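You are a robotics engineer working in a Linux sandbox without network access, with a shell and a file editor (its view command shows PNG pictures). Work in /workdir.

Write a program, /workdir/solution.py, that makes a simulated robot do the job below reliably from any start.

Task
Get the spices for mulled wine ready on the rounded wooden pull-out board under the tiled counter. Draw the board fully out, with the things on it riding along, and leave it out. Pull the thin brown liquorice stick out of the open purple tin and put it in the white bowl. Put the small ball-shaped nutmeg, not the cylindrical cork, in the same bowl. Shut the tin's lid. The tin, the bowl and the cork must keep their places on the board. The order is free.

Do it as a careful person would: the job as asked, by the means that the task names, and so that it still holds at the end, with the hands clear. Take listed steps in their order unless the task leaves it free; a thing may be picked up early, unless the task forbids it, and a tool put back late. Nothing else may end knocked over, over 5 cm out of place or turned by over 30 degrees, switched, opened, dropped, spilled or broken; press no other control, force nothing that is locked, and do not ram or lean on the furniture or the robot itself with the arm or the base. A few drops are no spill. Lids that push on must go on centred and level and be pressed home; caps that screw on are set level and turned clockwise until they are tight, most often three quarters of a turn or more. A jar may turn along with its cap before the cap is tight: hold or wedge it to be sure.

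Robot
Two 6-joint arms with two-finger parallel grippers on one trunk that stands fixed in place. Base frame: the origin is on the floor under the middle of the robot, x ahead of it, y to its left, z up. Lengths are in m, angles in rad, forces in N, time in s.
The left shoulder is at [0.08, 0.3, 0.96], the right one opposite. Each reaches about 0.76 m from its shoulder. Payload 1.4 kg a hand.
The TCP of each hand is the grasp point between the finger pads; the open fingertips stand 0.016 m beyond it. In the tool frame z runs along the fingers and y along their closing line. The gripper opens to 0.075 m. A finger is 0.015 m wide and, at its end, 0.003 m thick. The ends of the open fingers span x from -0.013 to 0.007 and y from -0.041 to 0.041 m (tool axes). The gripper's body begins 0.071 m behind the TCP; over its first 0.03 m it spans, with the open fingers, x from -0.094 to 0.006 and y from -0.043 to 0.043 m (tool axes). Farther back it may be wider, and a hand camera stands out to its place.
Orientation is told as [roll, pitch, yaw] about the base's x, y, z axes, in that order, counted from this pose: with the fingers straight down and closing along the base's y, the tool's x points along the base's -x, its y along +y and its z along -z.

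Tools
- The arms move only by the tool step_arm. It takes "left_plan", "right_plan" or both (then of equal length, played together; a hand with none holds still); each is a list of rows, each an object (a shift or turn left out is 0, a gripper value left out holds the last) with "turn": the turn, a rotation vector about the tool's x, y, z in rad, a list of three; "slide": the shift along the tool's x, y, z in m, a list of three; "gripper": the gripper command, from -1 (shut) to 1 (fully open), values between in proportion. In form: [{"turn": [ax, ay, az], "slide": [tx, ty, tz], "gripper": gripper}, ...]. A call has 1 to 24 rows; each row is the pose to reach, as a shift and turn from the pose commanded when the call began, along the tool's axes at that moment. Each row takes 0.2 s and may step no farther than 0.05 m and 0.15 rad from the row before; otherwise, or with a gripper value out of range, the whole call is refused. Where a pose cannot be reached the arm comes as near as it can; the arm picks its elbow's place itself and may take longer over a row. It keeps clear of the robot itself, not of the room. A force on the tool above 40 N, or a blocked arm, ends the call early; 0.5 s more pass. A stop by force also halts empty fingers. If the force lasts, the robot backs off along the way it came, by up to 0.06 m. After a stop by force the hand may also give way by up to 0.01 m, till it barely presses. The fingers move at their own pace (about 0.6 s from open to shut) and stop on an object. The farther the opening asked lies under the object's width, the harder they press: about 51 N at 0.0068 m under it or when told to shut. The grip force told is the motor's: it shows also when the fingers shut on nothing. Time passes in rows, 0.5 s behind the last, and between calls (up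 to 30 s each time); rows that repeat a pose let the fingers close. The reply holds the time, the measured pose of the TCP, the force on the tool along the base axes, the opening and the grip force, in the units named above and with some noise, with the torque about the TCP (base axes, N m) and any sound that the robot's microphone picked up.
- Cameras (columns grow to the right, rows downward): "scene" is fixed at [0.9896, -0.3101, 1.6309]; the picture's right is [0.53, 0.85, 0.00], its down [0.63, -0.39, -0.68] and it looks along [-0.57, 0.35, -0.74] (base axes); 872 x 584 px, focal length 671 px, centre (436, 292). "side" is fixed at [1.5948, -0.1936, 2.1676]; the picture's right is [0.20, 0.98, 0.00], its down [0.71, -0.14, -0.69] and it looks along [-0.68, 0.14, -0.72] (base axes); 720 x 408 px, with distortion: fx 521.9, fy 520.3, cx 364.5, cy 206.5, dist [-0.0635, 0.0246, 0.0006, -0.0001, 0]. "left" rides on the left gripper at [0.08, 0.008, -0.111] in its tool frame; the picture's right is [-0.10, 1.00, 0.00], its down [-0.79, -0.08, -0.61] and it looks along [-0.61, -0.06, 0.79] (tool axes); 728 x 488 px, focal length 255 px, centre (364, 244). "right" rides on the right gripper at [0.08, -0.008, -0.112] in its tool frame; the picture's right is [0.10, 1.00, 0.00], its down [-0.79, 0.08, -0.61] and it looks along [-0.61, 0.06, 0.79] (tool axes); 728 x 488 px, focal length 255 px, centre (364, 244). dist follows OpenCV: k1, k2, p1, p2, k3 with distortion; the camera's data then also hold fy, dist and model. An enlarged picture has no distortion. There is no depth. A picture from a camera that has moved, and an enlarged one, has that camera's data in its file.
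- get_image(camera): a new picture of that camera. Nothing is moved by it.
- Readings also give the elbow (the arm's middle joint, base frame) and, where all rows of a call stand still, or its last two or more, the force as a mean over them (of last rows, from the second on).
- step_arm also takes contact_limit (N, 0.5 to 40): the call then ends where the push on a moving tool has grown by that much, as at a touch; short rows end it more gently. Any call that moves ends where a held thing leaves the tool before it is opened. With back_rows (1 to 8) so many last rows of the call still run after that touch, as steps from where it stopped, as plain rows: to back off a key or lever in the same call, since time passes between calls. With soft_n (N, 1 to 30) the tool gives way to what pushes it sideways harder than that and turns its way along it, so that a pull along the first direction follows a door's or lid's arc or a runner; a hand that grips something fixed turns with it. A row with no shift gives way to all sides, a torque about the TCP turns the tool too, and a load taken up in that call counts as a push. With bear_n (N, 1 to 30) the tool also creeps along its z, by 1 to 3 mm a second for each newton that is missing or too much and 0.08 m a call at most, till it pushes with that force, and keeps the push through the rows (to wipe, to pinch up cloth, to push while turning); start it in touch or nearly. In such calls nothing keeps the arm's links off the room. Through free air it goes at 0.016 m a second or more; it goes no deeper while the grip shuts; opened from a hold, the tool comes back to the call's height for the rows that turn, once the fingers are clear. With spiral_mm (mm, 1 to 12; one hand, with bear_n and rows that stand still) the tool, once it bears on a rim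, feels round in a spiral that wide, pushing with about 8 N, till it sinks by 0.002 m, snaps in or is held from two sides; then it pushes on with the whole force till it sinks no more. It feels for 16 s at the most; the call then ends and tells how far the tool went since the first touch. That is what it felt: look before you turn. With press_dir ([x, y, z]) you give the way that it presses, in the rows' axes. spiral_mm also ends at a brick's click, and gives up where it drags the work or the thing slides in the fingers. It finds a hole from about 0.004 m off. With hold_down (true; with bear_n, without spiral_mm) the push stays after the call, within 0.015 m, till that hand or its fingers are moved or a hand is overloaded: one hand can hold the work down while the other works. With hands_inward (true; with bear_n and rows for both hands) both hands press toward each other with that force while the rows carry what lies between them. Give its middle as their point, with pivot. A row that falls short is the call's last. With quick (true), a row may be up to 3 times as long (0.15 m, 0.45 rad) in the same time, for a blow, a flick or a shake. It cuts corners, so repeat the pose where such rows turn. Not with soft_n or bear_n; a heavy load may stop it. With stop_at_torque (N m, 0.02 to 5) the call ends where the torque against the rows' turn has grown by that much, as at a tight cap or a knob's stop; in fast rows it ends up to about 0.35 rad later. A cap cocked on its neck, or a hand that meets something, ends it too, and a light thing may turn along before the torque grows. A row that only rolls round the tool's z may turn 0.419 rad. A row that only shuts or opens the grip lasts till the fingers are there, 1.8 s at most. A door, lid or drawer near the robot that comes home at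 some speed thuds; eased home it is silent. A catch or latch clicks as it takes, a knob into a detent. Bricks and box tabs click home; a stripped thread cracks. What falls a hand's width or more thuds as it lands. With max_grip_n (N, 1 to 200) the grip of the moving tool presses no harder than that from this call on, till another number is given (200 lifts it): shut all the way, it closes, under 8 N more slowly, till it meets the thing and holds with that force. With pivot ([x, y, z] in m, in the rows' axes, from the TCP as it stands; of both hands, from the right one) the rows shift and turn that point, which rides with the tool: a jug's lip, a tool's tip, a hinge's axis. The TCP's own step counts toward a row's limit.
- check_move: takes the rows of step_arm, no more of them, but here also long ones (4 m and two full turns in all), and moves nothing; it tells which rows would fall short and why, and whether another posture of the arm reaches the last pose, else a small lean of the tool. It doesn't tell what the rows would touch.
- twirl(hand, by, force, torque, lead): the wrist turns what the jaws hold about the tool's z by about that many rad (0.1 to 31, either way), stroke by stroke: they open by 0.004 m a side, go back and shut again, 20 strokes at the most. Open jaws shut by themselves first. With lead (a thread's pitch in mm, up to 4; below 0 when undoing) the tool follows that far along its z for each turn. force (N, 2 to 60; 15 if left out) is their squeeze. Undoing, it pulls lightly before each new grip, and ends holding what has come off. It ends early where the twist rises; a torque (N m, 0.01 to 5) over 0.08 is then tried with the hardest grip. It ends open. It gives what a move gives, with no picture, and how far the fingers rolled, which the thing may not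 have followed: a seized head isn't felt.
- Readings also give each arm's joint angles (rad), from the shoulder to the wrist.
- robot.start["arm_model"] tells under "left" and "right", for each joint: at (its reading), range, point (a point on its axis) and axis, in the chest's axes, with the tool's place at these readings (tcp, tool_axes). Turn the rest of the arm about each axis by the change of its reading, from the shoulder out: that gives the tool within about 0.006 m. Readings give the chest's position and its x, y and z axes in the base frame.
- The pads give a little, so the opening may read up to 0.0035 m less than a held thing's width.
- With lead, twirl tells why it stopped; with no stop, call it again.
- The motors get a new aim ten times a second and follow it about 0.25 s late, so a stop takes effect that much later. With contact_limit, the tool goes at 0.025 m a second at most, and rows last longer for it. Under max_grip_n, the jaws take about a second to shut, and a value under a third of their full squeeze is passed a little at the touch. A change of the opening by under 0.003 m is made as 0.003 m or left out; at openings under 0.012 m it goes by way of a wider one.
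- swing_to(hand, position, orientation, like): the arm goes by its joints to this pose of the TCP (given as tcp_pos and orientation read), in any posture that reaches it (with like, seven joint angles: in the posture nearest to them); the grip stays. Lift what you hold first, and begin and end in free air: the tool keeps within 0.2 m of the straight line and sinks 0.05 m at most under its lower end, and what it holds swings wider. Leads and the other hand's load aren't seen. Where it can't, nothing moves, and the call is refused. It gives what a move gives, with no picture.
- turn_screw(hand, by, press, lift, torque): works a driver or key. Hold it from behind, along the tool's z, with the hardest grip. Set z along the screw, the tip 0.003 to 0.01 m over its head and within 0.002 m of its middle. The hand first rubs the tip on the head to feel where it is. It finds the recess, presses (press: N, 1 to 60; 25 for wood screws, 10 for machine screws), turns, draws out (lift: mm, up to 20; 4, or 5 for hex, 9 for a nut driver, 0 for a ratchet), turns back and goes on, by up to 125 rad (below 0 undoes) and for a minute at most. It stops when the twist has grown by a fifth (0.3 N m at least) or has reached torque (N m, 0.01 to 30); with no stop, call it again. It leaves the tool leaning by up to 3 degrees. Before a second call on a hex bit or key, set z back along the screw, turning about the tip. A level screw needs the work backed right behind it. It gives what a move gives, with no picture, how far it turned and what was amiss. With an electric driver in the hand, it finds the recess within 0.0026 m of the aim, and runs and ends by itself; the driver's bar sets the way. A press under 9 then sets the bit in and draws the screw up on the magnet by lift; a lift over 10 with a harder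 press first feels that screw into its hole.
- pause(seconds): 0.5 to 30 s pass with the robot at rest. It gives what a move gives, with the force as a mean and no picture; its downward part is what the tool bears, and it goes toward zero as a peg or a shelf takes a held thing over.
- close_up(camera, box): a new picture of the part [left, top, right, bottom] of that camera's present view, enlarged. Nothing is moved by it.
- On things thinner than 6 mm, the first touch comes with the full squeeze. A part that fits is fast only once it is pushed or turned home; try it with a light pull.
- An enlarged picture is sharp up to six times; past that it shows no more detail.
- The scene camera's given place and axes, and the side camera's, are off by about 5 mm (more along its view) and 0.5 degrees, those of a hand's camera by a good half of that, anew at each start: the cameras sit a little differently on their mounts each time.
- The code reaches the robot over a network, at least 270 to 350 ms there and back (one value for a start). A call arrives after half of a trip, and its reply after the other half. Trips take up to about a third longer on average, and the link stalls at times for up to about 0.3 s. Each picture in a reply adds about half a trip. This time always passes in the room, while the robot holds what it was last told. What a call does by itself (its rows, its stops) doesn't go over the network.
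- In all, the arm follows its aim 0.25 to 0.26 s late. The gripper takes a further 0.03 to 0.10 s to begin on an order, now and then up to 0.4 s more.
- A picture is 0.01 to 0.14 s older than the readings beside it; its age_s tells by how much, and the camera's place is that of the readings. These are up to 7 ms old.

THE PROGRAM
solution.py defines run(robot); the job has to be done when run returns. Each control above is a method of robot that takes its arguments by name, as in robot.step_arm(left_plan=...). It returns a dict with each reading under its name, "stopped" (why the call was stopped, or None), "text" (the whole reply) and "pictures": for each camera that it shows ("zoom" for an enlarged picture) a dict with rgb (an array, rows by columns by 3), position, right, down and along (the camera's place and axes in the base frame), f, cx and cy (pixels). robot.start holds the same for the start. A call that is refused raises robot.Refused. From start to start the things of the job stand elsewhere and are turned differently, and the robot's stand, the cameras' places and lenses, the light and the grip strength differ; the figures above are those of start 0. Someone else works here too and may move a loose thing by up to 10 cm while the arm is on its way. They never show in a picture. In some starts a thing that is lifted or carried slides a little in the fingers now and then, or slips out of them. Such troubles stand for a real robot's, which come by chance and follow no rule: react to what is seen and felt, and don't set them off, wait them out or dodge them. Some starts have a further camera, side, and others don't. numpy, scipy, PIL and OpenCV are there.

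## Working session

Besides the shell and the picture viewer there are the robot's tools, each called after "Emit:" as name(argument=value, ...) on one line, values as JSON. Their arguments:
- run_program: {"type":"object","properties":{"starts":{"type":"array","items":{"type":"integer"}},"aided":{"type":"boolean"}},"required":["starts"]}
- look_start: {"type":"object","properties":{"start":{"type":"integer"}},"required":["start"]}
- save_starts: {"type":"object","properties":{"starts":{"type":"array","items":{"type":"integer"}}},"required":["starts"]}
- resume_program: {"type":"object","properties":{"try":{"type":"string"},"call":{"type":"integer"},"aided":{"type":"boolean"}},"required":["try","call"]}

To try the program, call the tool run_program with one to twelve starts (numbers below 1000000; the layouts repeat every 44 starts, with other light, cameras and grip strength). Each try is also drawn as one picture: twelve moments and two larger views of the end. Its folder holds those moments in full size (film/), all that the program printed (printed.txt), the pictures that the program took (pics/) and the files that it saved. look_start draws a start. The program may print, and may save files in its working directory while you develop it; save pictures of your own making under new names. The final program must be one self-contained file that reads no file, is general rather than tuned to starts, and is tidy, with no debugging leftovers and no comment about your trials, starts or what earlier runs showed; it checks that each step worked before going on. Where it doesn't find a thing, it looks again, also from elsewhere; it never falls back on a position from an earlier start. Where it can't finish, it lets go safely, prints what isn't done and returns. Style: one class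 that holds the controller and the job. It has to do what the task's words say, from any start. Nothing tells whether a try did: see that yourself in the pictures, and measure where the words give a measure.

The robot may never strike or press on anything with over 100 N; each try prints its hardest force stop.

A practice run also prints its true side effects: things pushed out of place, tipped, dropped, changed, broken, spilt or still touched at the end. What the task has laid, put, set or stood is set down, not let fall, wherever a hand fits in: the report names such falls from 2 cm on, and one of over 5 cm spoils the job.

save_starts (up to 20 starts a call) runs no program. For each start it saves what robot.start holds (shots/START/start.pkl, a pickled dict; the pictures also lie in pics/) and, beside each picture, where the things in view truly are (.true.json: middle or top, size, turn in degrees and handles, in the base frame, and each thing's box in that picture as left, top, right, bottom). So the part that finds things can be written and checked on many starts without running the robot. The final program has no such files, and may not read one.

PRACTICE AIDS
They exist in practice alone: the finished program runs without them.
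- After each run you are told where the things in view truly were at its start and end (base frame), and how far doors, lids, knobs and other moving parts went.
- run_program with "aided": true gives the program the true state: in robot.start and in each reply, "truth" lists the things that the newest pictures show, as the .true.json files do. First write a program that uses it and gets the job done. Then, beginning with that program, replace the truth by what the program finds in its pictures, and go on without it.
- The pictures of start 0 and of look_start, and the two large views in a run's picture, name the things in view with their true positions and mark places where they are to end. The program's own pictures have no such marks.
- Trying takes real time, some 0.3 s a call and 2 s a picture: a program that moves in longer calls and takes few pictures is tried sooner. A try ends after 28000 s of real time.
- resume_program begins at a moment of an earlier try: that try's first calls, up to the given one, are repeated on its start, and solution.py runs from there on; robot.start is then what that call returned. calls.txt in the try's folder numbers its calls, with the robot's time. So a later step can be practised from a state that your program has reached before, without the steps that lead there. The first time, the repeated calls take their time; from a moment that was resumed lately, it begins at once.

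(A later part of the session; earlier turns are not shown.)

```bash
cd /workdir; sed -n 850,1270p dev/n/job.py
```

```text
                         if where != "bowl" or lifted]
        finds = []
        for where, near, needed in searches:
            score, frame = self.search(view, name, where, near)
            if score > needed and not (where == "board" and self.mistakable(view, name, frame, score)):
                finds.append((score - needed, frame, where))
        if finds:
            _, self.things[name], self.whereabouts[name] = max(finds, key=lambda find: find[0])
        elif in_sight > 0.85:
            self.things.pop(name, None)
        return bool(finds)

    def forget(self, name):
        """Forgets where a thing and all those outside the bowl lie, so that they are sought anew."""
        self.things = {other: frame for other, frame in self.things.items()
                       if other != name and self.whereabouts[other] == "bowl"}

    def mistakable(self, view, name, frame, score):
        """Whether a find may as well be another thing: a cork seen from straight above, a ball that fits a cork."""
        if name == "cork":
            return unit((view["frame"] - frame)[:3, 3])[2] > 0.975
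        return name == "nutmeg" and self.search(view, "cork", "board", frame)[0] > score - 0.1

    def spot(self, name, cameras, lenience=0.0):
        """Looks for a thing with these cameras as they stand, and for the cork till that is found.

        From the fixed cameras' height the cork can look like a ball, so they seek the nutmeg only beside it.
        """
        for camera in cameras:
            anywhere = name not in self.things or "cork" not in self.things or self.whereabouts[name] == "board"
            around = np.vstack(self.parts("tin", "bowl", *["board"] * anywhere))
            view = self.look(camera, around[apply(inv(self.frames["counter"]), around)[:, 0] > 0])
            if view is None:
                continue
            cork_known = "cork" in self.things or self.recognise(view, "cork")
            if (cork_known or name == "stick" or camera in HANDS) and self.recognise(view, name, lenience):
                return True
        return False

    def locate(self, name):
        """Finds a thing: as the cameras stand, then with the arms out of the way, then from close by.

        The more views have failed, the less evidence will do on the board.
        """
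        if self.working and name in self.things and self.spot(name, [self.working]):
            return
        self.park()
        if self.spot(name, self.fixed_cameras):
            return
        tin = self.frames["tin"]
        likely = self.things[name][:3, 3] if name in self.things else tin[:3, 3] + 0.1 * tin[:3, 0] * (name == "nutmeg")
        targets = likely, tin[:3, 3], self.frames["bowl"][:3, 3]
        for failed, (target, hand, side) in enumerate(product(targets, HANDS, (0.0, 0.6, -0.6))):
            self.peer(hand, target, side)
            if self.spot(name, [hand], min(0.015 * failed, KNOWN)):
                return
        self.forget(name)
        raise RuntimeError(f"the {name} is nowhere to be seen")

    def find_vessels(self, camera):
        """Finds the tin by its colour, and the bowl round it."""
        self.frames = {}
        view = self.picture(camera, grid((0.2, 0.9), (-0.6, 0.6), [BOARD_TOP]))
        purple = np.uint8((view["hues"][PURPLE] > 0.25) & view["clear"])
        _, _, sizes, centres = cv2.connectedComponentsWithStats(purple)
        if len(sizes) < 2:
            return False
        eye = view["frame"][:3, 3]
        ray = view["frame"][:3, :3] @ np.append(centres[1 + sizes[1:, -1].argmax()] - view["centre"], view["f"])
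        middle = eye + ray * (BOARD_TOP + 0.06 - eye[2]) / ray[2] - 0.06 * Z
        view = self.picture(camera, middle + lathe([(0.35, 0)]))
        around = pose(middle) @ turn(Z, np.arange(18) * np.pi / 9)
        found = (self.fit(view, "tin", around @ pose(-0.02 * X), (0.02, 0.02, 0.2), 0.35)
                 and self.fit(view, "bowl", around @ pose(0.22 * X), (0.06, 0.06, 0.001), 0.35))
        if found:
            self.range_camera(camera)
        return found

    def range_camera(self, camera):
        """Finds from the vessels' sizes in its picture how far a fixed camera is off along its view."""
        view = self.picture(camera, np.vstack(self.parts(*VESSELS)))
        for name in VESSELS:
            ray = unit(self.frames[name][:3, 3] + 0.04 * Z - view["frame"][:3, 3])
            twists = np.c_[[X, Y, ray], np.zeros((3, 3))]
            farther = self.align(view, self.edges(view, name), twists, np.diag([0.01, 0.01, 0.02]) ** 2)[0][2]
            self.camera_shift[camera] -= farther / len(VESSELS) * ray @ view["frame"][:3, :3]

    def find_counter(self, camera):
        """Finds the counter's edge behind the tin."""
        view = self.look(camera, apply(self.frames["tin"], lathe([(0.4, 0)])))
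        guesses = self.frames["tin"] @ pose(np.outer(np.arange(-0.2, -0.07, 0.03), X))
        return view is not None and self.fit(view, "counter", guesses, (0.02, 0.001, 0.02))

    def find_board(self, camera, side):
        """Finds the board's edge round the vessels. Till then the arms reckon with a board that is well out."""
        middle = (self.frames["tin"] + self.frames["bowl"])[:3, 3] / 2
        across = apply(inv(self.frames["counter"]), middle)[0, 1] + np.linspace(-0.15, 0.15, 7)
        guesses = self.frames["counter"] @ pose(grid((0.04, 0.1, 0.16), across, [0]))
        self.frames["board"] = guesses[len(guesses) // 2]
        if camera in HANDS:
            self.peer(camera, middle + self.frames["tin"][:3, :3] @ [0.1, 0, 0.05], side)
        view = self.look(camera, middle + lathe([(0.4, 0)]))
        return view is not None and view["matched"] and self.fit(view, "board", guesses, (0.03, 0.03, 0.001), 0.5)

    def survey(self):
        """Takes the arms aside, and finds the vessels, the counter and the board, each with any camera that can."""
        self.park()
        for hand in HANDS:
            self.play(hand, [PARKED], 0.028)
        if not all(any(map(find, self.fixed_cameras)) for find in (self.find_vessels, self.find_counter)):
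            return False
        viewpoints = *product(self.fixed_cameras, [0.0]), *product(HANDS, (0.0, -0.6))
        found = any(self.find_board(camera, side) for camera, side in viewpoints)
        self.park()
        self.look("scene")
        self.places = {name: inv(self.frames["board"]) @ self.frames[name] for name in VESSELS}
        return found

    # The job

    def pull(self, hand, outward, room):
        """Pulls at the board in short steps. Gives how far the hand came and whether it met the stop."""
        start, moved = self.tool(hand)[:3, 3], [0.0, 0.0]
        for asked in np.arange(0.01, room + 0.1, 0.01):
            slide = self.tool(hand)[:3, :3].T @ outward * 0.01
            self.step(hand, [{"slide": (slide * share).tolist()} for share in (0.5, 1)])
            moved.append((self.tool(hand)[:3, 3] - start) @ outward)
            if self.opening(hand) < BOARD_THICKNESS / 2:
                break
            if self.state["stopped"] or asked - moved[-1] > 0.05:
                return moved[-1], moved[-1] > room - 0.04
            if moved[-1] > room - 0.04 and asked > 0.025 and moved[-1] - moved[-3] < 0.01:
                return moved[-1], True
        return moved[-1], False

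    def draw_board(self):
        """Tells whether the board is at its stop; if not, pinches its edge and pulls it there."""
        if self.drawn is not None:
            self.park()
            self.look("scene")
            back = (self.drawn - self.travels()).min()
            if back < 0.006:
                return True
            self.frames["board"], self.drawn = self.frames["board"] @ pose(-back * X), None
        hand, board = "right", self.frames["board"]
        outward, room = board[:3, 0], BOARD_OUT - (inv(self.frames["counter"]) @ board)[0, 3]
        self.spot("nutmeg", self.fixed_cameras)
        self.calibrate(hand)
        angle, swing, tilt, side = np.radians(grid(range(-30, 61, 5), range(-30, 31, 10), (0, 6, 12), (-90, 90))).T
        rim = np.c_[np.cos(angle), np.sin(angle)]
        normal = unit(np.c_[rim / BOARD_FRONT, 0 * angle])
        inside = np.c_[rim * BOARD_FRONT, 0 * angle - BOARD_THICKNESS / 2] - 0.022 * normal
        heading = np.arctan2(-normal[:, 1], -normal[:, 0]) + swing
        grips = pose(inside) @ pointing(heading, np.pi / 2 - tilt) @ turn(Z, side)
        shifts = np.stack([0.07 * normal, 0 * normal, 0 * normal + (room + 0.02) * X, 0.06 * normal + room * X], 1)
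        routes = board @ pose(shifts) @ grips[:, None]
        bonus = -0.015 * tilt - 0.005 * np.abs(swing) - 0.003 * np.abs(angle - 0.35)
        k = self.choose(hand, routes, bonus, FULLY_OPEN, 0.02, False)[1]
        if k is None:
            raise RuntimeError("the board's edge is out of reach")
        self.grip(hand, FULLY_OPEN)
        self.approach(hand, routes[k, 0])
        self.creep(hand, routes[k, 0], routes[k, 1])
        self.grip(hand, 0.0)
        moved, at_stop = self.pull(hand, outward, room)
        self.slide(hand, pose(-0.012 * outward * at_stop) @ self.tool(hand))
        self.grip(hand, FULLY_OPEN)
        self.slide(hand, pose(board[:3, :3] @ shifts[k, 0]) @ self.tool(hand))
        if self.ride(moved * outward) @ outward > moved - 0.02 and at_stop:
            self.drawn = self.travels()
        return self.drawn is not None

    def travels(self):
        """How far the tin and the bowl are from the counter's edge."""
        return np.array([(inv(self.frames["counter"]) @ self.frames[name])[0, 3] for name in VESSELS])

    def ride(self, guess):
        """Measures how far the board has carried its things, and moves their models along."""
        tin, corners = self.frames["tin"], np.vstack(self.parts("tin", "bowl"))
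        view = self.picture("scene", np.vstack([corners, corners + guess]))
        bowl = self.frames.pop("bowl")
        if not self.fit(view, "tin", pose(np.outer([1, 0.7, 0.35, 0], guess)) @ tin, (0.02, 0.008, 0.03)):
            self.frames["tin"] = pose(guess) @ tin
        shift = (self.frames["tin"] - tin)[:3, 3]
        self.frames.update(bowl=pose(shift) @ bowl, board=pose(shift) @ self.frames["board"])
        self.things = {name: pose(shift) @ frame for name, frame in self.things.items()}
        self.fit(view, "bowl", [self.frames["bowl"]], (0.01, 0.01, 0.001))
        return shift

    def plan_pick(self, hand, name):
        return self.prospect(hand, name, self.things[name], self.whereabouts[name], 0.006 * (1 + self.relays[name]))

    def hover(self, hand, name):
        """Brings the hand over a thing and looks at it again, till it lies as planned. Gives the way down."""
        where = self.whereabouts[name]
        for _ in range(4):
            planned = self.things[name]
            route = self.plan_pick(hand, name)[1]
            if route is None:
                break
            self.approach(hand, route[0])
            self.spot(name, [hand] + self.fixed_cameras)
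            if name not in self.things or self.whereabouts[name] != where:
                break
            move = inv(planned) @ self.things[name]
            if norm(move[:3, 3] * [0.4 if name == "stick" else 1, 1, 1]) < 0.008 and abs(move[1, 0]) < 0.15:
                return pose((self.things[name] - planned)[:3, 3]) @ route
        raise RuntimeError(f"the {name} isn't where the {hand} hand can take it")

    def pick(self, name):
        """Sets the fingertips of the better hand down on both sides of a thing, grips it and lifts it."""
        plans = {hand: self.plan_pick(hand, name) for hand in HANDS}
        hand = max(HANDS, key=lambda arm: plans[arm][0])
        if plans[hand][1] is None:
            self.forget(name)
            raise RuntimeError(f"no hand can get at the {name}")
        self.calibrate(hand)
        self.grip(hand, OPENINGS[name])
        route = self.hover(hand, name)
        self.settle(hand, route[0])
        self.slide(hand, route[2])
        self.settle(hand, route[2], 0.0015)
        self.slide(hand, pose(0.005 * Z) @ route[3], pace=0.006)
        self.press(hand, 2)
        self.grip(hand, 0.0, 25)
        self.held = name, inv(route[3]) @ self.things.pop(name)
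        self.check_hold(hand)
        self.laid[name] = None
        self.slide(hand, route[0] @ inv(route[3]) @ self.tool(hand))
        self.settle(hand, route[0], 0.005)

    def check_hold(self, hand):
        name = self.held[0]
        if not 0.8 < self.opening(hand) / CAPSULES[name][1] < 3:
            self.held = None
            raise RuntimeError(f"the {hand} hand doesn't hold the {name}")

    def arrive(self, hand, tool):
        """Brings the tool to a pose over the board, and makes sure that the bowl still stands where it stood."""
        bowl = self.frames["bowl"]
        self.approach(hand, tool)
        self.look("scene")
        if norm((self.frames["bowl"] - bowl)[:3, 3]) > 0.015:
            raise RuntimeError("the bowl has been moved")
        self.look(hand)
        self.settle(hand, tool, 0.003)

    def put_down(self, hand):
        """Sets the held thing down in the bowl or, if that is out of reach, on the board for another grip."""
        self.check_hold(hand)
        (name, grasp), tool = self.held, self.tool(hand)
        merit, route, frame = self.plan_into_bowl(hand, name, tool @ grasp, tool)
        where = "bowl" if merit > (-0.006 if hand == "right" else 0.0) else "board"
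        if where == "board":
            _, route, frame = self.plan_relay(hand, name, tool @ grasp, tool)
        if route is None:
            raise RuntimeError(f"no place to set the {name} down")
        self.arrive(hand, route[0])
        self.check_hold(hand)
        self.slide(hand, route[2])
        self.slide(hand, route[3], pace=0.006)
        self.settle(hand, route[3], 0.004)
        self.check_hold(hand)
        self.grip(hand, self.opening(hand) + 0.014)
        self.held, self.things[name] = None, frame
        self.whereabouts[name] = self.laid[name] = where
        self.relays[name] += where == "board"
        self.slide(hand, route[0])

    def bring(self, name, *goals):
        """Tells whether a thing is seen on one of these surfaces; if not, moves it on."""
        if not self.held:
            self.locate(name)
            if self.whereabouts[name] in goals:
                return True
            if self.bowl_way().any():
                self.persist(2, self.keep_bowl)
            self.pick(name)
        self.put_down(self.working)
        return False

    def see_lid(self):
        """Finds the tin anew, and the angle at which its lid's outline shows best. Tells whether it shows at all."""
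        tin, lid = self.frames["tin"], self.lid
        view = self.picture("scene", apply(tin, rounded_box(TIN_HALF + 0.05, (0, 0.17))))
        for widely, angles in ((False, (0, 15, 30, 50, 70, 90, 110)), (True, (0, 110))):
            fits = [(0, lid, tin)]
            for self.lid in np.radians(angles):
                self.frames["tin"] = tin
                if self.seek(view, "tin") if widely else self.fit(view, "tin", [tin], (0.012, 0.012, 0.08)):
                    points, normals, hues = self.edges(view, "tin")
                    drop, seen = contrast(view, project(view, points), normals, hues, 3)
                    merit = (np.clip(drop, 0, 0.3) - 0.13)[seen].sum() * (1.3 if self.lid == lid else 1)
                    fits.append((merit, self.lid, self.frames["tin"]))
            merit, self.lid, self.frames["tin"] = max(fits, key=lambda fit: fit[0])
            if merit > 0:
                return True
        return False

    def shut_lid(self):
        """Tells whether the lid is seen to be shut; if not, guides it down with the shut fingers."""
        self.park()
        seen = self.see_lid()
        if self.lid == 0:
            return seen
        lid = self.lid
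        arc = turn(Y, np.linspace(lid, 0, 9)) @ pose([-0.075, 0, LID_THICKNESS + 0.003])
        tips = (self.frames["tin"] @ pose(HINGE) @ arc)[:, :3, 3]
        tips = np.vstack([tips[0] + 0.04 * self.lid_frame()[:3, 2], tips])
        swing, tilt = grid(np.linspace(-0.6, 0.6, 9), np.radians([48, 55, 62, 69])).T
        axes = pose(axes=self.frames["tin"][:3, :3]) @ pointing(np.pi + swing, tilt) @ pose(-0.016 * Z)
        routes, bonus = pose(tips) @ axes[:, None], -0.005 * np.abs(swing) - 0.01 * np.abs(tilt - 0.96)
        self.lid = 0.0
        hand, k = self.choose_hand(routes[:, :-1], bonus, 0.0)
        self.lid = lid
        if k is None:
            raise RuntimeError("the lid is out of reach")
        self.calibrate(hand)
        self.grip(hand, 0.0)
        self.approach(hand, routes[k, 0])
        self.slide(hand, *routes[k, 1:], pace=0.008)
        self.press(hand, 3)
        self.lid = 0.0
        self.slide(hand, pose(0.07 * Z) @ self.tool(hand))
        return False

    def bowl_way(self):
        """The shift that takes the bowl back to its place on the board; none while it stands about there."""
        tin_way, way = ((self.frames["board"] @ self.places[name] - self.frames[name])[:3, 3] for name in VESSELS)
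        return way * (min(norm(way), norm(way - tin_way)) > 0.035)

    def keep_bowl(self):
        """Tells whether the bowl is seen in its place on the board; if not, pinches its rim and slides it back."""
        self.park()
        self.look("scene")
        way = self.bowl_way()
        if not way.any():
            return True
        angle, side, tilt = np.radians(grid(range(0, 360, 15), (-90, 90), range(0, 51, 10))).T
        rim = pose(self.frames["bowl"][:3, 3]) @ turn(Z, angle) @ pose(BOWL_PINCH) @ turn(Y, BOWL_FLARE)
        above, tools = rim @ pose(0.05 * Z) @ pointing(side, tilt), rim @ pointing(side, tilt)
        routes = np.stack([above, tools, pose(way) @ tools, pose(way) @ above], 1)
        hand, k = self.choose_hand(routes, 0.005 * np.abs(tools[:, :3, 1] @ unit(way)) - 0.005 * tilt, OPENINGS["bowl"])
        if k is None:
            raise RuntimeError("the bowl's rim is out of reach")
        self.calibrate(hand)
        self.grip(hand, OPENINGS["bowl"])
        self.arrive(hand, routes[k, 0])
        self.creep(hand, routes[k, 0], routes[k, 1])
        self.grip(hand, 0.0, 25)
        self.creep(hand, self.tool(hand), pose(way) @ self.tool(hand))
        self.grip(hand, OPENINGS["bowl"])
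        self.frames["bowl"] = pose(way) @ self.frames["bowl"]
        self.things.update({name: pose(way) @ frame for name, frame in self.things.items()
                            if self.whereabouts[name] == "bowl"})
        self.slide(hand, routes[k, 3])
        return False

    def back_off(self):
        """Draws an empty working hand back from whatever it has met."""
        hand = self.working
        if self.held and self.opening(hand) < 0.8 * CAPSULES[self.held[0]][1]:
            self.held = None
        if hand and not self.held:
            self.grip(hand, min(self.opening(hand) + 0.02, FULLY_OPEN))
            self.step(hand, [{"slide": [0, 0, -0.01 * row]} for row in range(1, 6)])

    def let_go(self):
        """Lowers a thing that is still held till it touches, and opens the hand."""
        if self.held:
            hand = self.working
            down, height = -self.tool(hand)[2, :3], self.tool(hand)[2, 3] - BOARD_TOP - 0.012
            rows = [{"slide": (down * depth).tolist()} for depth in np.linspace(0, height, 24)]
            self.step(hand, rows, contact_limit=15)
            self.held = None
            self.back_off()

    def withdraw(self):
        """Takes the hands clear, and tells whether the tin and the bowl have kept their places on the board."""
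        self.park()
        self.look("scene")
        moves = [inv(self.frames["board"] @ place) @ self.frames[name] for name, place in self.places.items()]
        return all(norm(move[:3, 3]) < 0.05 and norm(turn_vector(move)) < 0.5 for move in moves)

    def persist(self, tries, step, *arguments):
        """Repeats a step till it tells that it is done."""
        for _ in range(tries):
            try:
                if step(*arguments):
                    return True
            except (RuntimeError, self.robot.Refused) as trouble:
                print(trouble)
                self.back_off()
        self.let_go()
        return False

    def run(self):
        """Goes through the job twice: the second round finds that each part still holds, or mends it."""
        for hand in HANDS:
            self.centre_camera(hand)
        if not self.persist(3, self.survey):
            print("Nothing done: the tin, the bowl, the counter or the board was not found.")
            return
        done = {"lid shut": False}
        for _ in range(2):
            done["board out"] = self.persist(4, self.draw_board)
            self.persist(3, self.keep_bowl)
            if self.persist(8, self.bring, "stick", "board", "bowl"):
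                done["lid shut"] = self.persist(5, self.shut_lid)
            for name in ("nutmeg", "stick"):
                done[f"{name} in the bowl"] = self.persist(8, self.bring, name, "bowl")
                done[f"{name} set down there, not let fall"] = self.laid.get(name) == "bowl"
        done["hands clear, tin and bowl in place"] = self.persist(3, self.withdraw)
        missing = [goal for goal, reached in done.items() if not reached]
        print("Not done: " + "; ".join(missing) if missing else "Done.")


def run(robot):
    Job(robot).run()
```

Emit:
run_program(starts=[18,203,135,167,171,174,173,156,162,149,144,141], aided=true)

```text
start 18: the program ran to its end; ended at 3757 s after 2016 calls; force stops 0; side effects: none; picture: runs/061_start18/film.png
truly, at the start (base frame, m): pull-out board middle [0.905, 0.038, 0.786], slid to 0.05 (shut 0.0, open 0.2); liquorice root middle [0.712, 0.005, 0.809], turned -45.0 degrees; soup bowl middle [0.771, -0.221, 0.83], turned 158.0 degrees; nutmeg middle [0.642, -0.038, 0.809], turned -29.0 degrees; sweet tin lid middle [0.661, -0.046, 0.918], turned to 110.0 degrees (shut 0.0, open 110.0); spark button middle [0.297, 0.7, 0.916], slid to -0.0 (shut 0.0, open 0.004); sweet tin middle [0.716, 0.008, 0.832], turned 135.0 degrees; fridge door middle [0.339, 0.474, 0.481], turned to 0.0 degrees (shut 0.0, open 100.0)
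truly, at the end (base frame, m): pull-out board middle [0.799, -0.068, 0.786], slid to 0.1999 (shut 0.0, open 0.2); liquorice root middle [0.661, -0.315, 0.819], turned -3.0 degrees; soup bowl middle [0.665, -0.327, 0.83], turned 158.0 degrees; nutmeg middle [0.666, -0.331, 0.813], turned -60.0 degrees; sweet tin lid middle [0.607, -0.094, 0.868], turned to -0.0 degrees (shut 0.0, open 110.0); spark button middle [0.297, 0.7, 0.916], slid to -0.0 (shut 0.0, open 0.004); small burner knob middle [0.365, 0.768, 0.917], turned to 0.0 degrees (shut 0.0, open 160.0); big burner knob middle [0.414, 0.817, 0.917], turned to 0.0 degrees (shut 0.0, open 160.0)
truly, parts that move: pull-out board slides from 0 (shut) to 200 (open) mm: 50 at the start, 50 to 200 on the way, 199.9 at the end; sweet tin lid turns from 0 (shut) to 110 (open) degrees: 110 at the start, -0 to 110 on the way, -0 at the end; spark button slides from 0 (shut) to 4 (open) mm: -0 at the start, -0 to -0 on the way, -0 at the end; fridge door turns from 0 (shut) to 100 (open) degrees: 0 at the start, 0 to 0 on the way, 0 at the end; small burner knob turns from 0 (shut) to 160 (open) degrees: 0 at the start, 0 to 0 on the way, 0 at the end; big burner knob turns from 0 (shut) to 160 (open) degrees: 0 at the start, 0 to 0 on the way, 0 at the end
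cameras scene side
the stick is nowhere to be seen
the stick is nowhere to be seen
the stick is nowhere to be seen
the stick is nowhere to be seen
the stick is nowhere to be seen
the stick is nowhere to be seen
the stick is nowhere to be seen
the stick is nowhere to be seen
the stick is nowhere to be seen
the stick is nowhere to be seen
the stick is nowhere to be seen
the stick is nowhere to be seen
the stick is nowhere to be seen
the stick is nowhere to be seen
the stick is nowhere to be seen
the stick is nowhere to be seen
the stick is nowhere to be seen
the stick is nowhere to be seen
the stick is nowhere to be seen
the stick is nowhere to be seen
the stick is nowhere to be seen
the stick is nowhere to be seen
the stick is nowhere to be seen
Not done: stick in the bowl

start 203: the program ran to its end; ended at 303 s after 178 calls; force stops 0; side effects: none; picture: runs/061_start203/film.png
truly, at the start (base frame, m): pull-out board middle [0.869, 0.144, 0.786], slid to 0.05 (shut 0.0, open 0.2); liquorice root middle [0.712, 0.016, 0.809], turned -45.0 degrees; soup bowl middle [0.751, -0.143, 0.83], turned -45.0 degrees; nutmeg middle [0.583, 0.019, 0.809], turned 109.0 degrees; sweet tin lid middle [0.661, -0.035, 0.918], turned to 110.0 degrees (shut 0.0, open 110.0); sweet tin middle [0.716, 0.02, 0.832], turned 135.0 degrees
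truly, at the end (base frame, m): pull-out board middle [0.763, 0.038, 0.786], slid to 0.1999 (shut 0.0, open 0.2); liquorice root middle [0.648, -0.252, 0.818], turned -22.0 degrees; soup bowl middle [0.645, -0.249, 0.83], turned -45.0 degrees; nutmeg middle [0.66, -0.238, 0.813], turned 106.0 degrees; sweet tin lid middle [0.609, -0.085, 0.868], turned to -0.0 degrees (shut 0.0, open 110.0)
truly, parts that move: pull-out board slides from 0 (shut) to 200 (open) mm: 50 at the start, 50 to 200 on the way, 199.9 at the end; sweet tin lid turns from 0 (shut) to 110 (open) degrees: 110 at the start, -0 to 110 on the way, -0 at the end; spark button slides from 0 (shut) to 4 (open) mm: -0 at the start, -0 to -0 on the way, -0 at the end
cameras scene
Done.

start 135: the program ran to its end; ended at 824 s after 477 calls; force stops 0; side effects: nutmeg was dropped, not set down; nutmeg was let fall 11 cm into its place; picture: runs/061_start135/film.png
truly, at the start (base frame, m): pull-out board middle [0.905, 0.179, 0.786], slid to 0.05 (shut 0.0, open 0.2); liquorice root middle [0.704, 0.138, 0.809], turned -45.0 degrees; soup bowl middle [0.77, -0.084, 0.83], turned 51.0 degrees; nutmeg middle [0.646, 0.064, 0.809], turned -57.0 degrees; sweet tin lid middle [0.652, 0.087, 0.918], turned to 110.0 degrees (shut 0.0, open 110.0); sweet tin middle [0.707, 0.141, 0.832], turned 135.0 degrees
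truly, at the end (base frame, m): pull-out board middle [0.799, 0.073, 0.786], slid to 0.1999 (shut 0.0, open 0.2); liquorice root middle [0.663, -0.191, 0.818], turned 1.0 degrees; soup bowl middle [0.664, -0.19, 0.83], turned 51.0 degrees; nutmeg middle [0.843, 0.032, 0.809], turned 76.0 degrees; sweet tin lid middle [0.605, 0.037, 0.868], turned to -0.0 degrees (shut 0.0, open 110.0); spark button middle [0.297, 0.841, 0.916], slid to -0.0 (shut 0.0, open 0.004)
truly, parts that move: pull-out board slides from 0 (shut) to 200 (open) mm: 50 at the start, 50 to 200 on the way, 199.9 at the end; sweet tin lid turns from 0 (shut) to 110 (open) degrees: 110 at the start, -0 to 110 on the way, -0 at the end; spark button slides from 0 (shut) to 4 (open) mm: -0 at the start, -0 to -0 on the way, -0 at the end
cameras scene
the right arm was stopped: stopped in row 3 (right hand): the held thing left the tool; the commanded pose is now the measured one
no hand can get at the nutmeg
no hand can get at the nutmeg
no hand can get at the nutmeg
no hand can get at the nutmeg
no hand can get at the nutmeg
no hand can get at the nutmeg
no hand can get at the nutmeg
no hand can get at the nutmeg
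no hand can get at the nutmeg
no hand can get at the nutmeg
no hand can get at the nutmeg
no hand can get at the nutmeg
no hand can get at the nutmeg
no hand can get at the nutmeg
no hand can get at the nutmeg
Not done: nutmeg in the bowl; nutmeg set down there, not let fall

start 167: the program ran to its end; ended at 344 s after 201 calls; force stops 0; side effects: none; picture: runs/061_start167/film.png
truly, at the start (base frame, m): pull-out board middle [0.834, 0.179, 0.786], slid to 0.05 (shut 0.0, open 0.2); liquorice root middle [0.552, 0.176, 0.809], turned -45.0 degrees; soup bowl middle [0.593, -0.019, 0.83], turned 39.0 degrees; nutmeg middle [0.51, 0.073, 0.809], turned -135.0 degrees; sweet tin lid middle [0.501, 0.125, 0.918], turned to 110.0 degrees (shut 0.0, open 110.0); sweet tin middle [0.556, 0.18, 0.832], turned 135.0 degrees
truly, at the end (base frame, m): pull-out board middle [0.728, 0.073, 0.786], slid to 0.2 (shut 0.0, open 0.2); liquorice root middle [0.48, -0.139, 0.82], turned -4.0 degrees; soup bowl middle [0.487, -0.125, 0.83], turned 39.0 degrees; nutmeg middle [0.486, -0.125, 0.813], turned -143.0 degrees; sweet tin lid middle [0.451, 0.074, 0.868], turned to -0.0 degrees (shut 0.0, open 110.0); spark button middle [0.226, 0.841, 0.916], slid to -0.0 (shut 0.0, open 0.004); sweet tin middle [0.45, 0.074, 0.832], turned 135.0 degrees
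truly, parts that move: pull-out board slides from 0 (shut) to 200 (open) mm: 50 at the start, 50 to 200 on the way, 200 at the end; sweet tin lid turns from 0 (shut) to 110 (open) degrees: 110 at the start, -0 to 110 on the way, -0 at the end; spark button slides from 0 (shut) to 4 (open) mm: -0 at the start, -0 to -0 on the way, -0 at the end
cameras scene
the left hand doesn't hold the stick
Done.

start 171: the program ran to its end; ended at 273 s after 160 calls; force stops 0; side effects: none; picture: runs/061_start171/film.png
truly, at the start (base frame, m): pull-out board middle [0.834, 0.179, 0.786], slid to 0.05 (shut 0.0, open 0.2); liquorice root middle [0.644, 0.149, 0.809], turned -45.0 degrees; soup bowl middle [0.62, -0.047, 0.83], turned -63.0 degrees; nutmeg middle [0.504, 0.117, 0.809], turned 120.0 degrees; sweet tin lid middle [0.593, 0.098, 0.918], turned to 110.0 degrees (shut 0.0, open 110.0); sweet tin middle [0.648, 0.153, 0.832], turned 135.0 degrees
truly, at the end (base frame, m): pull-out board middle [0.728, 0.073, 0.786], slid to 0.2 (shut 0.0, open 0.2); liquorice root middle [0.523, -0.151, 0.816], turned -43.0 degrees; soup bowl middle [0.514, -0.153, 0.83], turned -63.0 degrees; nutmeg middle [0.502, -0.174, 0.813], turned -170.0 degrees; sweet tin lid middle [0.542, 0.047, 0.868], turned to -0.0 degrees (shut 0.0, open 110.0); spark button middle [0.226, 0.841, 0.916], slid to -0.0 (shut 0.0, open 0.004)
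truly, parts that move: pull-out board slides from 0 (shut) to 200 (open) mm: 50 at the start, 50 to 200 on the way, 200 at the end; sweet tin lid turns from 0 (shut) to 110 (open) degrees: 110 at the start, -0 to 110 on the way, -0 at the end; spark button slides from 0 (shut) to 4 (open) mm: -0 at the start, -0 to -0 on the way, -0 at the end
cameras scene
Done.

start 174: the program ran to its end; ended at 250 s after 151 calls; force stops 0; side effects: none; picture: runs/061_start174/film.png
truly, at the start (base frame, m): pull-out board middle [0.693, 0.179, 0.786], slid to 0.05 (shut 0.0, open 0.2); liquorice root middle [0.512, 0.158, 0.809], turned -45.0 degrees; soup bowl middle [0.564, -0.057, 0.83], turned -135.0 degrees; nutmeg middle [0.436, 0.06, 0.809], turned 31.0 degrees; sweet tin lid middle [0.461, 0.107, 0.918], turned to 110.0 degrees (shut 0.0, open 110.0); sweet tin middle [0.515, 0.162, 0.832], turned 135.0 degrees; cork middle [0.706, -0.001, 0.821], turned -45.0 degrees
truly, at the end (base frame, m): pull-out board middle [0.587, 0.073, 0.786], slid to 0.2 (shut 0.0, open 0.2); liquorice root middle [0.456, -0.157, 0.816], turned -37.0 degrees; soup bowl middle [0.458, -0.163, 0.83], turned -135.0 degrees; nutmeg middle [0.442, -0.175, 0.813], turned 57.0 degrees; sweet tin lid middle [0.411, 0.057, 0.868], turned to -0.0 degrees (shut 0.0, open 110.0); sweet tin middle [0.411, 0.057, 0.832], turned 135.0 degrees
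truly, parts that move: pull-out board slides from 0 (shut) to 200 (open) mm: 50 at the start, 50 to 200 on the way, 200 at the end; sweet tin lid turns from 0 (shut) to 110 (open) degrees: 110 at the start, -0 to 110 on the way, -0 at the end
cameras scene side
Done.

start 173: the program ran to its end; ended at 362 s after 210 calls; force stops 0; side effects: none; picture: runs/061_start173/film.png
truly, at the start (base frame, m): pull-out board middle [0.869, 0.215, 0.786], slid to 0.05 (shut 0.0, open 0.2); liquorice root middle [0.585, 0.214, 0.809], turned -45.0 degrees; soup bowl middle [0.692, -0.001, 0.83], turned 140.0 degrees; nutmeg middle [0.525, 0.134, 0.809], turned -62.0 degrees; sweet tin lid middle [0.533, 0.163, 0.918], turned to 110.0 degrees (shut 0.0, open 110.0); sweet tin middle [0.588, 0.218, 0.832], turned 135.0 degrees
truly, at the end (base frame, m): pull-out board middle [0.763, 0.109, 0.786], slid to 0.1999 (shut 0.0, open 0.2); liquorice root middle [0.582, -0.116, 0.817], turned 13.0 degrees; soup bowl middle [0.586, -0.107, 0.83], turned 140.0 degrees; nutmeg middle [0.6, -0.094, 0.813], turned -75.0 degrees; sweet tin lid middle [0.486, 0.112, 0.868], turned to -0.0 degrees (shut 0.0, open 110.0); sweet tin middle [0.486, 0.112, 0.832], turned 135.0 degrees; spark button middle [0.262, 0.877, 0.916], slid to -0.0 (shut 0.0, open 0.004)
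truly, parts that move: pull-out board slides from 0 (shut) to 200 (open) mm: 50 at the start, 50 to 200 on the way, 199.9 at the end; sweet tin lid turns from 0 (shut) to 110 (open) degrees: 110 at the start, -0 to 110 on the way, -0 at the end; spark button slides from 0 (shut) to 4 (open) mm: -0 at the start, -0 to -0 on the way, -0 at the end
cameras scene side
Done.

start 156: the program ran to its end; ended at 348 s after 208 calls; force stops 0; side effects: none; picture: runs/061_start156/film.png
truly, at the start (base frame, m): pull-out board middle [0.834, 0.179, 0.786], slid to 0.05 (shut 0.0, open 0.2); liquorice root middle [0.59, 0.139, 0.809], turned -45.0 degrees; soup bowl middle [0.658, -0.054, 0.83], turned 37.0 degrees; nutmeg middle [0.534, 0.082, 0.809], turned -97.0 degrees; sweet tin lid middle [0.538, 0.087, 0.918], turned to 110.0 degrees (shut 0.0, open 110.0); sweet tin middle [0.593, 0.142, 0.832], turned 135.0 degrees
truly, at the end (base frame, m): pull-out board middle [0.728, 0.073, 0.786], slid to 0.1999 (shut 0.0, open 0.2); liquorice root middle [0.543, -0.155, 0.818], turned -154.0 degrees; soup bowl middle [0.552, -0.16, 0.83], turned 37.0 degrees; nutmeg middle [0.55, -0.171, 0.813], turned -116.0 degrees; sweet tin lid middle [0.489, 0.037, 0.868], turned to -0.0 degrees (shut 0.0, open 110.0); spark button middle [0.226, 0.841, 0.916], slid to -0.0 (shut 0.0, open 0.004)
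truly, parts that move: pull-out board slides from 0 (shut) to 200 (open) mm: 50 at the start, 50 to 200 on the way, 199.9 at the end; sweet tin lid turns from 0 (shut) to 110 (open) degrees: 110 at the start, -0 to 110 on the way, -0 at the end; spark button slides from 0 (shut) to 4 (open) mm: -0 at the start, -0 to -0 on the way, -0 at the end
cameras scene
Done.

start 162: the program ran to its end; ended at 378 s after 216 calls; force stops 0; side effects: none; picture: runs/061_start162/film.png
truly, at the start (base frame, m): pull-out board middle [0.869, 0.215, 0.786], slid to 0.05 (shut 0.0, open 0.2); liquorice root middle [0.599, 0.2, 0.809], turned -45.0 degrees; soup bowl middle [0.669, 0.014, 0.83], turned -55.0 degrees; nutmeg middle [0.57, 0.089, 0.809], turned 72.0 degrees; sweet tin lid middle [0.548, 0.149, 0.918], turned to 110.0 degrees (shut 0.0, open 110.0); sweet tin middle [0.602, 0.204, 0.832], turned 135.0 degrees
truly, at the end (base frame, m): pull-out board middle [0.763, 0.109, 0.786], slid to 0.1999 (shut 0.0, open 0.2); liquorice root middle [0.568, -0.082, 0.818], turned -177.0 degrees; soup bowl middle [0.563, -0.092, 0.83], turned -55.0 degrees; nutmeg middle [0.562, -0.1, 0.813], turned 45.0 degrees; sweet tin lid middle [0.499, 0.099, 0.868], turned to -0.0 degrees (shut 0.0, open 110.0); sweet tin middle [0.499, 0.098, 0.832], turned 135.0 degrees; spark button middle [0.262, 0.877, 0.916], slid to -0.0 (shut 0.0, open 0.004)
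truly, parts that move: pull-out board slides from 0 (shut) to 200 (open) mm: 50 at the start, 50 to 200 on the way, 199.9 at the end; sweet tin lid turns from 0 (shut) to 110 (open) degrees: 110 at the start, -0 to 110 on the way, -0 at the end; spark button slides from 0 (shut) to 4 (open) mm: -0 at the start, -0 to -0 on the way, -0 at the end
cameras scene side
Done.

start 149: the program ran to its end; ended at 390 s after 226 calls; force stops 0; side effects: none; picture: runs/061_start149/film.png
truly, at the start (base frame, m): pull-out board middle [0.869, 0.215, 0.786], slid to 0.05 (shut 0.0, open 0.2); liquorice root middle [0.621, 0.126, 0.809], turned -45.0 degrees; soup bowl middle [0.66, -0.033, 0.83], turned -45.0 degrees; nutmeg middle [0.545, 0.065, 0.809], turned -45.0 degrees; sweet tin lid middle [0.569, 0.074, 0.918], turned to 110.0 degrees (shut 0.0, open 110.0); sweet tin middle [0.624, 0.129, 0.832], turned 135.0 degrees
truly, at the end (base frame, m): pull-out board middle [0.764, 0.109, 0.786], slid to 0.1998 (shut 0.0, open 0.2); liquorice root middle [0.569, -0.143, 0.82], turned -97.0 degrees; soup bowl middle [0.554, -0.139, 0.83], turned -45.0 degrees; nutmeg middle [0.554, -0.14, 0.813], turned -31.0 degrees; sweet tin lid middle [0.52, 0.024, 0.868], turned to -0.0 degrees (shut 0.0, open 110.0); spark button middle [0.262, 0.877, 0.916], slid to -0.0 (shut 0.0, open 0.004)
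truly, parts that move: pull-out board slides from 0 (shut) to 200 (open) mm: 50 at the start, 50 to 200 on the way, 199.8 at the end; sweet tin lid turns from 0 (shut) to 110 (open) degrees: 110 at the start, -0 to 110 on the way, -0 at the end; spark button slides from 0 (shut) to 4 (open) mm: -0 at the start, -0 to -0 on the way, -0 at the end
cameras scene side
the right hand doesn't hold the stick
Done.

start 144: the program ran to its end; ended at 254 s after 151 calls; force stops 0; side effects: none; picture: runs/061_start144/film.png
truly, at the start (base frame, m): pull-out board middle [0.834, 0.179, 0.786], slid to 0.05 (shut 0.0, open 0.2); liquorice root middle [0.556, 0.173, 0.809], turned -45.0 degrees; soup bowl middle [0.626, -0.039, 0.83], turned 73.0 degrees; nutmeg middle [0.498, 0.079, 0.809], turned 158.0 degrees; sweet tin lid middle [0.504, 0.121, 0.918], turned to 110.0 degrees (shut 0.0, open 110.0); sweet tin middle [0.559, 0.176, 0.832], turned 135.0 degrees
truly, at the end (base frame, m): pull-out board middle [0.728, 0.073, 0.786], slid to 0.1999 (shut 0.0, open 0.2); liquorice root middle [0.505, -0.132, 0.816], turned -12.0 degrees; soup bowl middle [0.51, -0.134, 0.83], turned 78.0 degrees; nutmeg middle [0.507, -0.116, 0.813], turned -174.0 degrees; sweet tin lid middle [0.456, 0.071, 0.868], turned to -0.0 degrees (shut 0.0, open 110.0); spark button middle [0.226, 0.841, 0.916], slid to -0.0 (shut 0.0, open 0.004); sweet tin middle [0.456, 0.071, 0.832], turned 135.0 degrees
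truly, parts that move: pull-out board slides from 0 (shut) to 200 (open) mm: 50 at the start, 50 to 200 on the way, 199.9 at the end; sweet tin lid turns from 0 (shut) to 110 (open) degrees: 110 at the start, -0 to 110 on the way, -0 at the end; spark button slides from 0 (shut) to 4 (open) mm: -0 at the start, -0 to -0 on the way, -0 at the end
cameras scene
Done.

start 141: the program ran to its end; ended at 292 s after 177 calls; force stops 0; side effects: none; picture: runs/061_start141/film.png
truly, at the start (base frame, m): pull-out board middle [0.834, 0.179, 0.786], slid to 0.05 (shut 0.0, open 0.2); liquorice root middle [0.569, 0.159, 0.809], turned -45.0 degrees; soup bowl middle [0.641, -0.048, 0.83], turned 41.0 degrees; nutmeg middle [0.535, 0.078, 0.809], turned -46.0 degrees; sweet tin lid middle [0.518, 0.108, 0.918], turned to 110.0 degrees (shut 0.0, open 110.0); sweet tin middle [0.573, 0.163, 0.832], turned 135.0 degrees
truly, at the end (base frame, m): pull-out board middle [0.728, 0.073, 0.786], slid to 0.1999 (shut 0.0, open 0.2); liquorice root middle [0.532, -0.143, 0.818], turned -23.0 degrees; soup bowl middle [0.535, -0.154, 0.83], turned 41.0 degrees; nutmeg middle [0.531, -0.16, 0.813], turned -42.0 degrees; sweet tin lid middle [0.47, 0.059, 0.868], turned to -0.0 degrees (shut 0.0, open 110.0); spark button middle [0.226, 0.841, 0.916], slid to -0.0 (shut 0.0, open 0.004)
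truly, parts that move: pull-out board slides from 0 (shut) to 200 (open) mm: 50 at the start, 50 to 200 on the way, 199.9 at the end; sweet tin lid turns from 0 (shut) to 110 (open) degrees: 110 at the start, -0 to 110 on the way, -0 at the end; spark button slides from 0 (shut) to 4 (open) mm: -0 at the start, -0 to -0 on the way, -0 at the end
cameras scene
Done.
```

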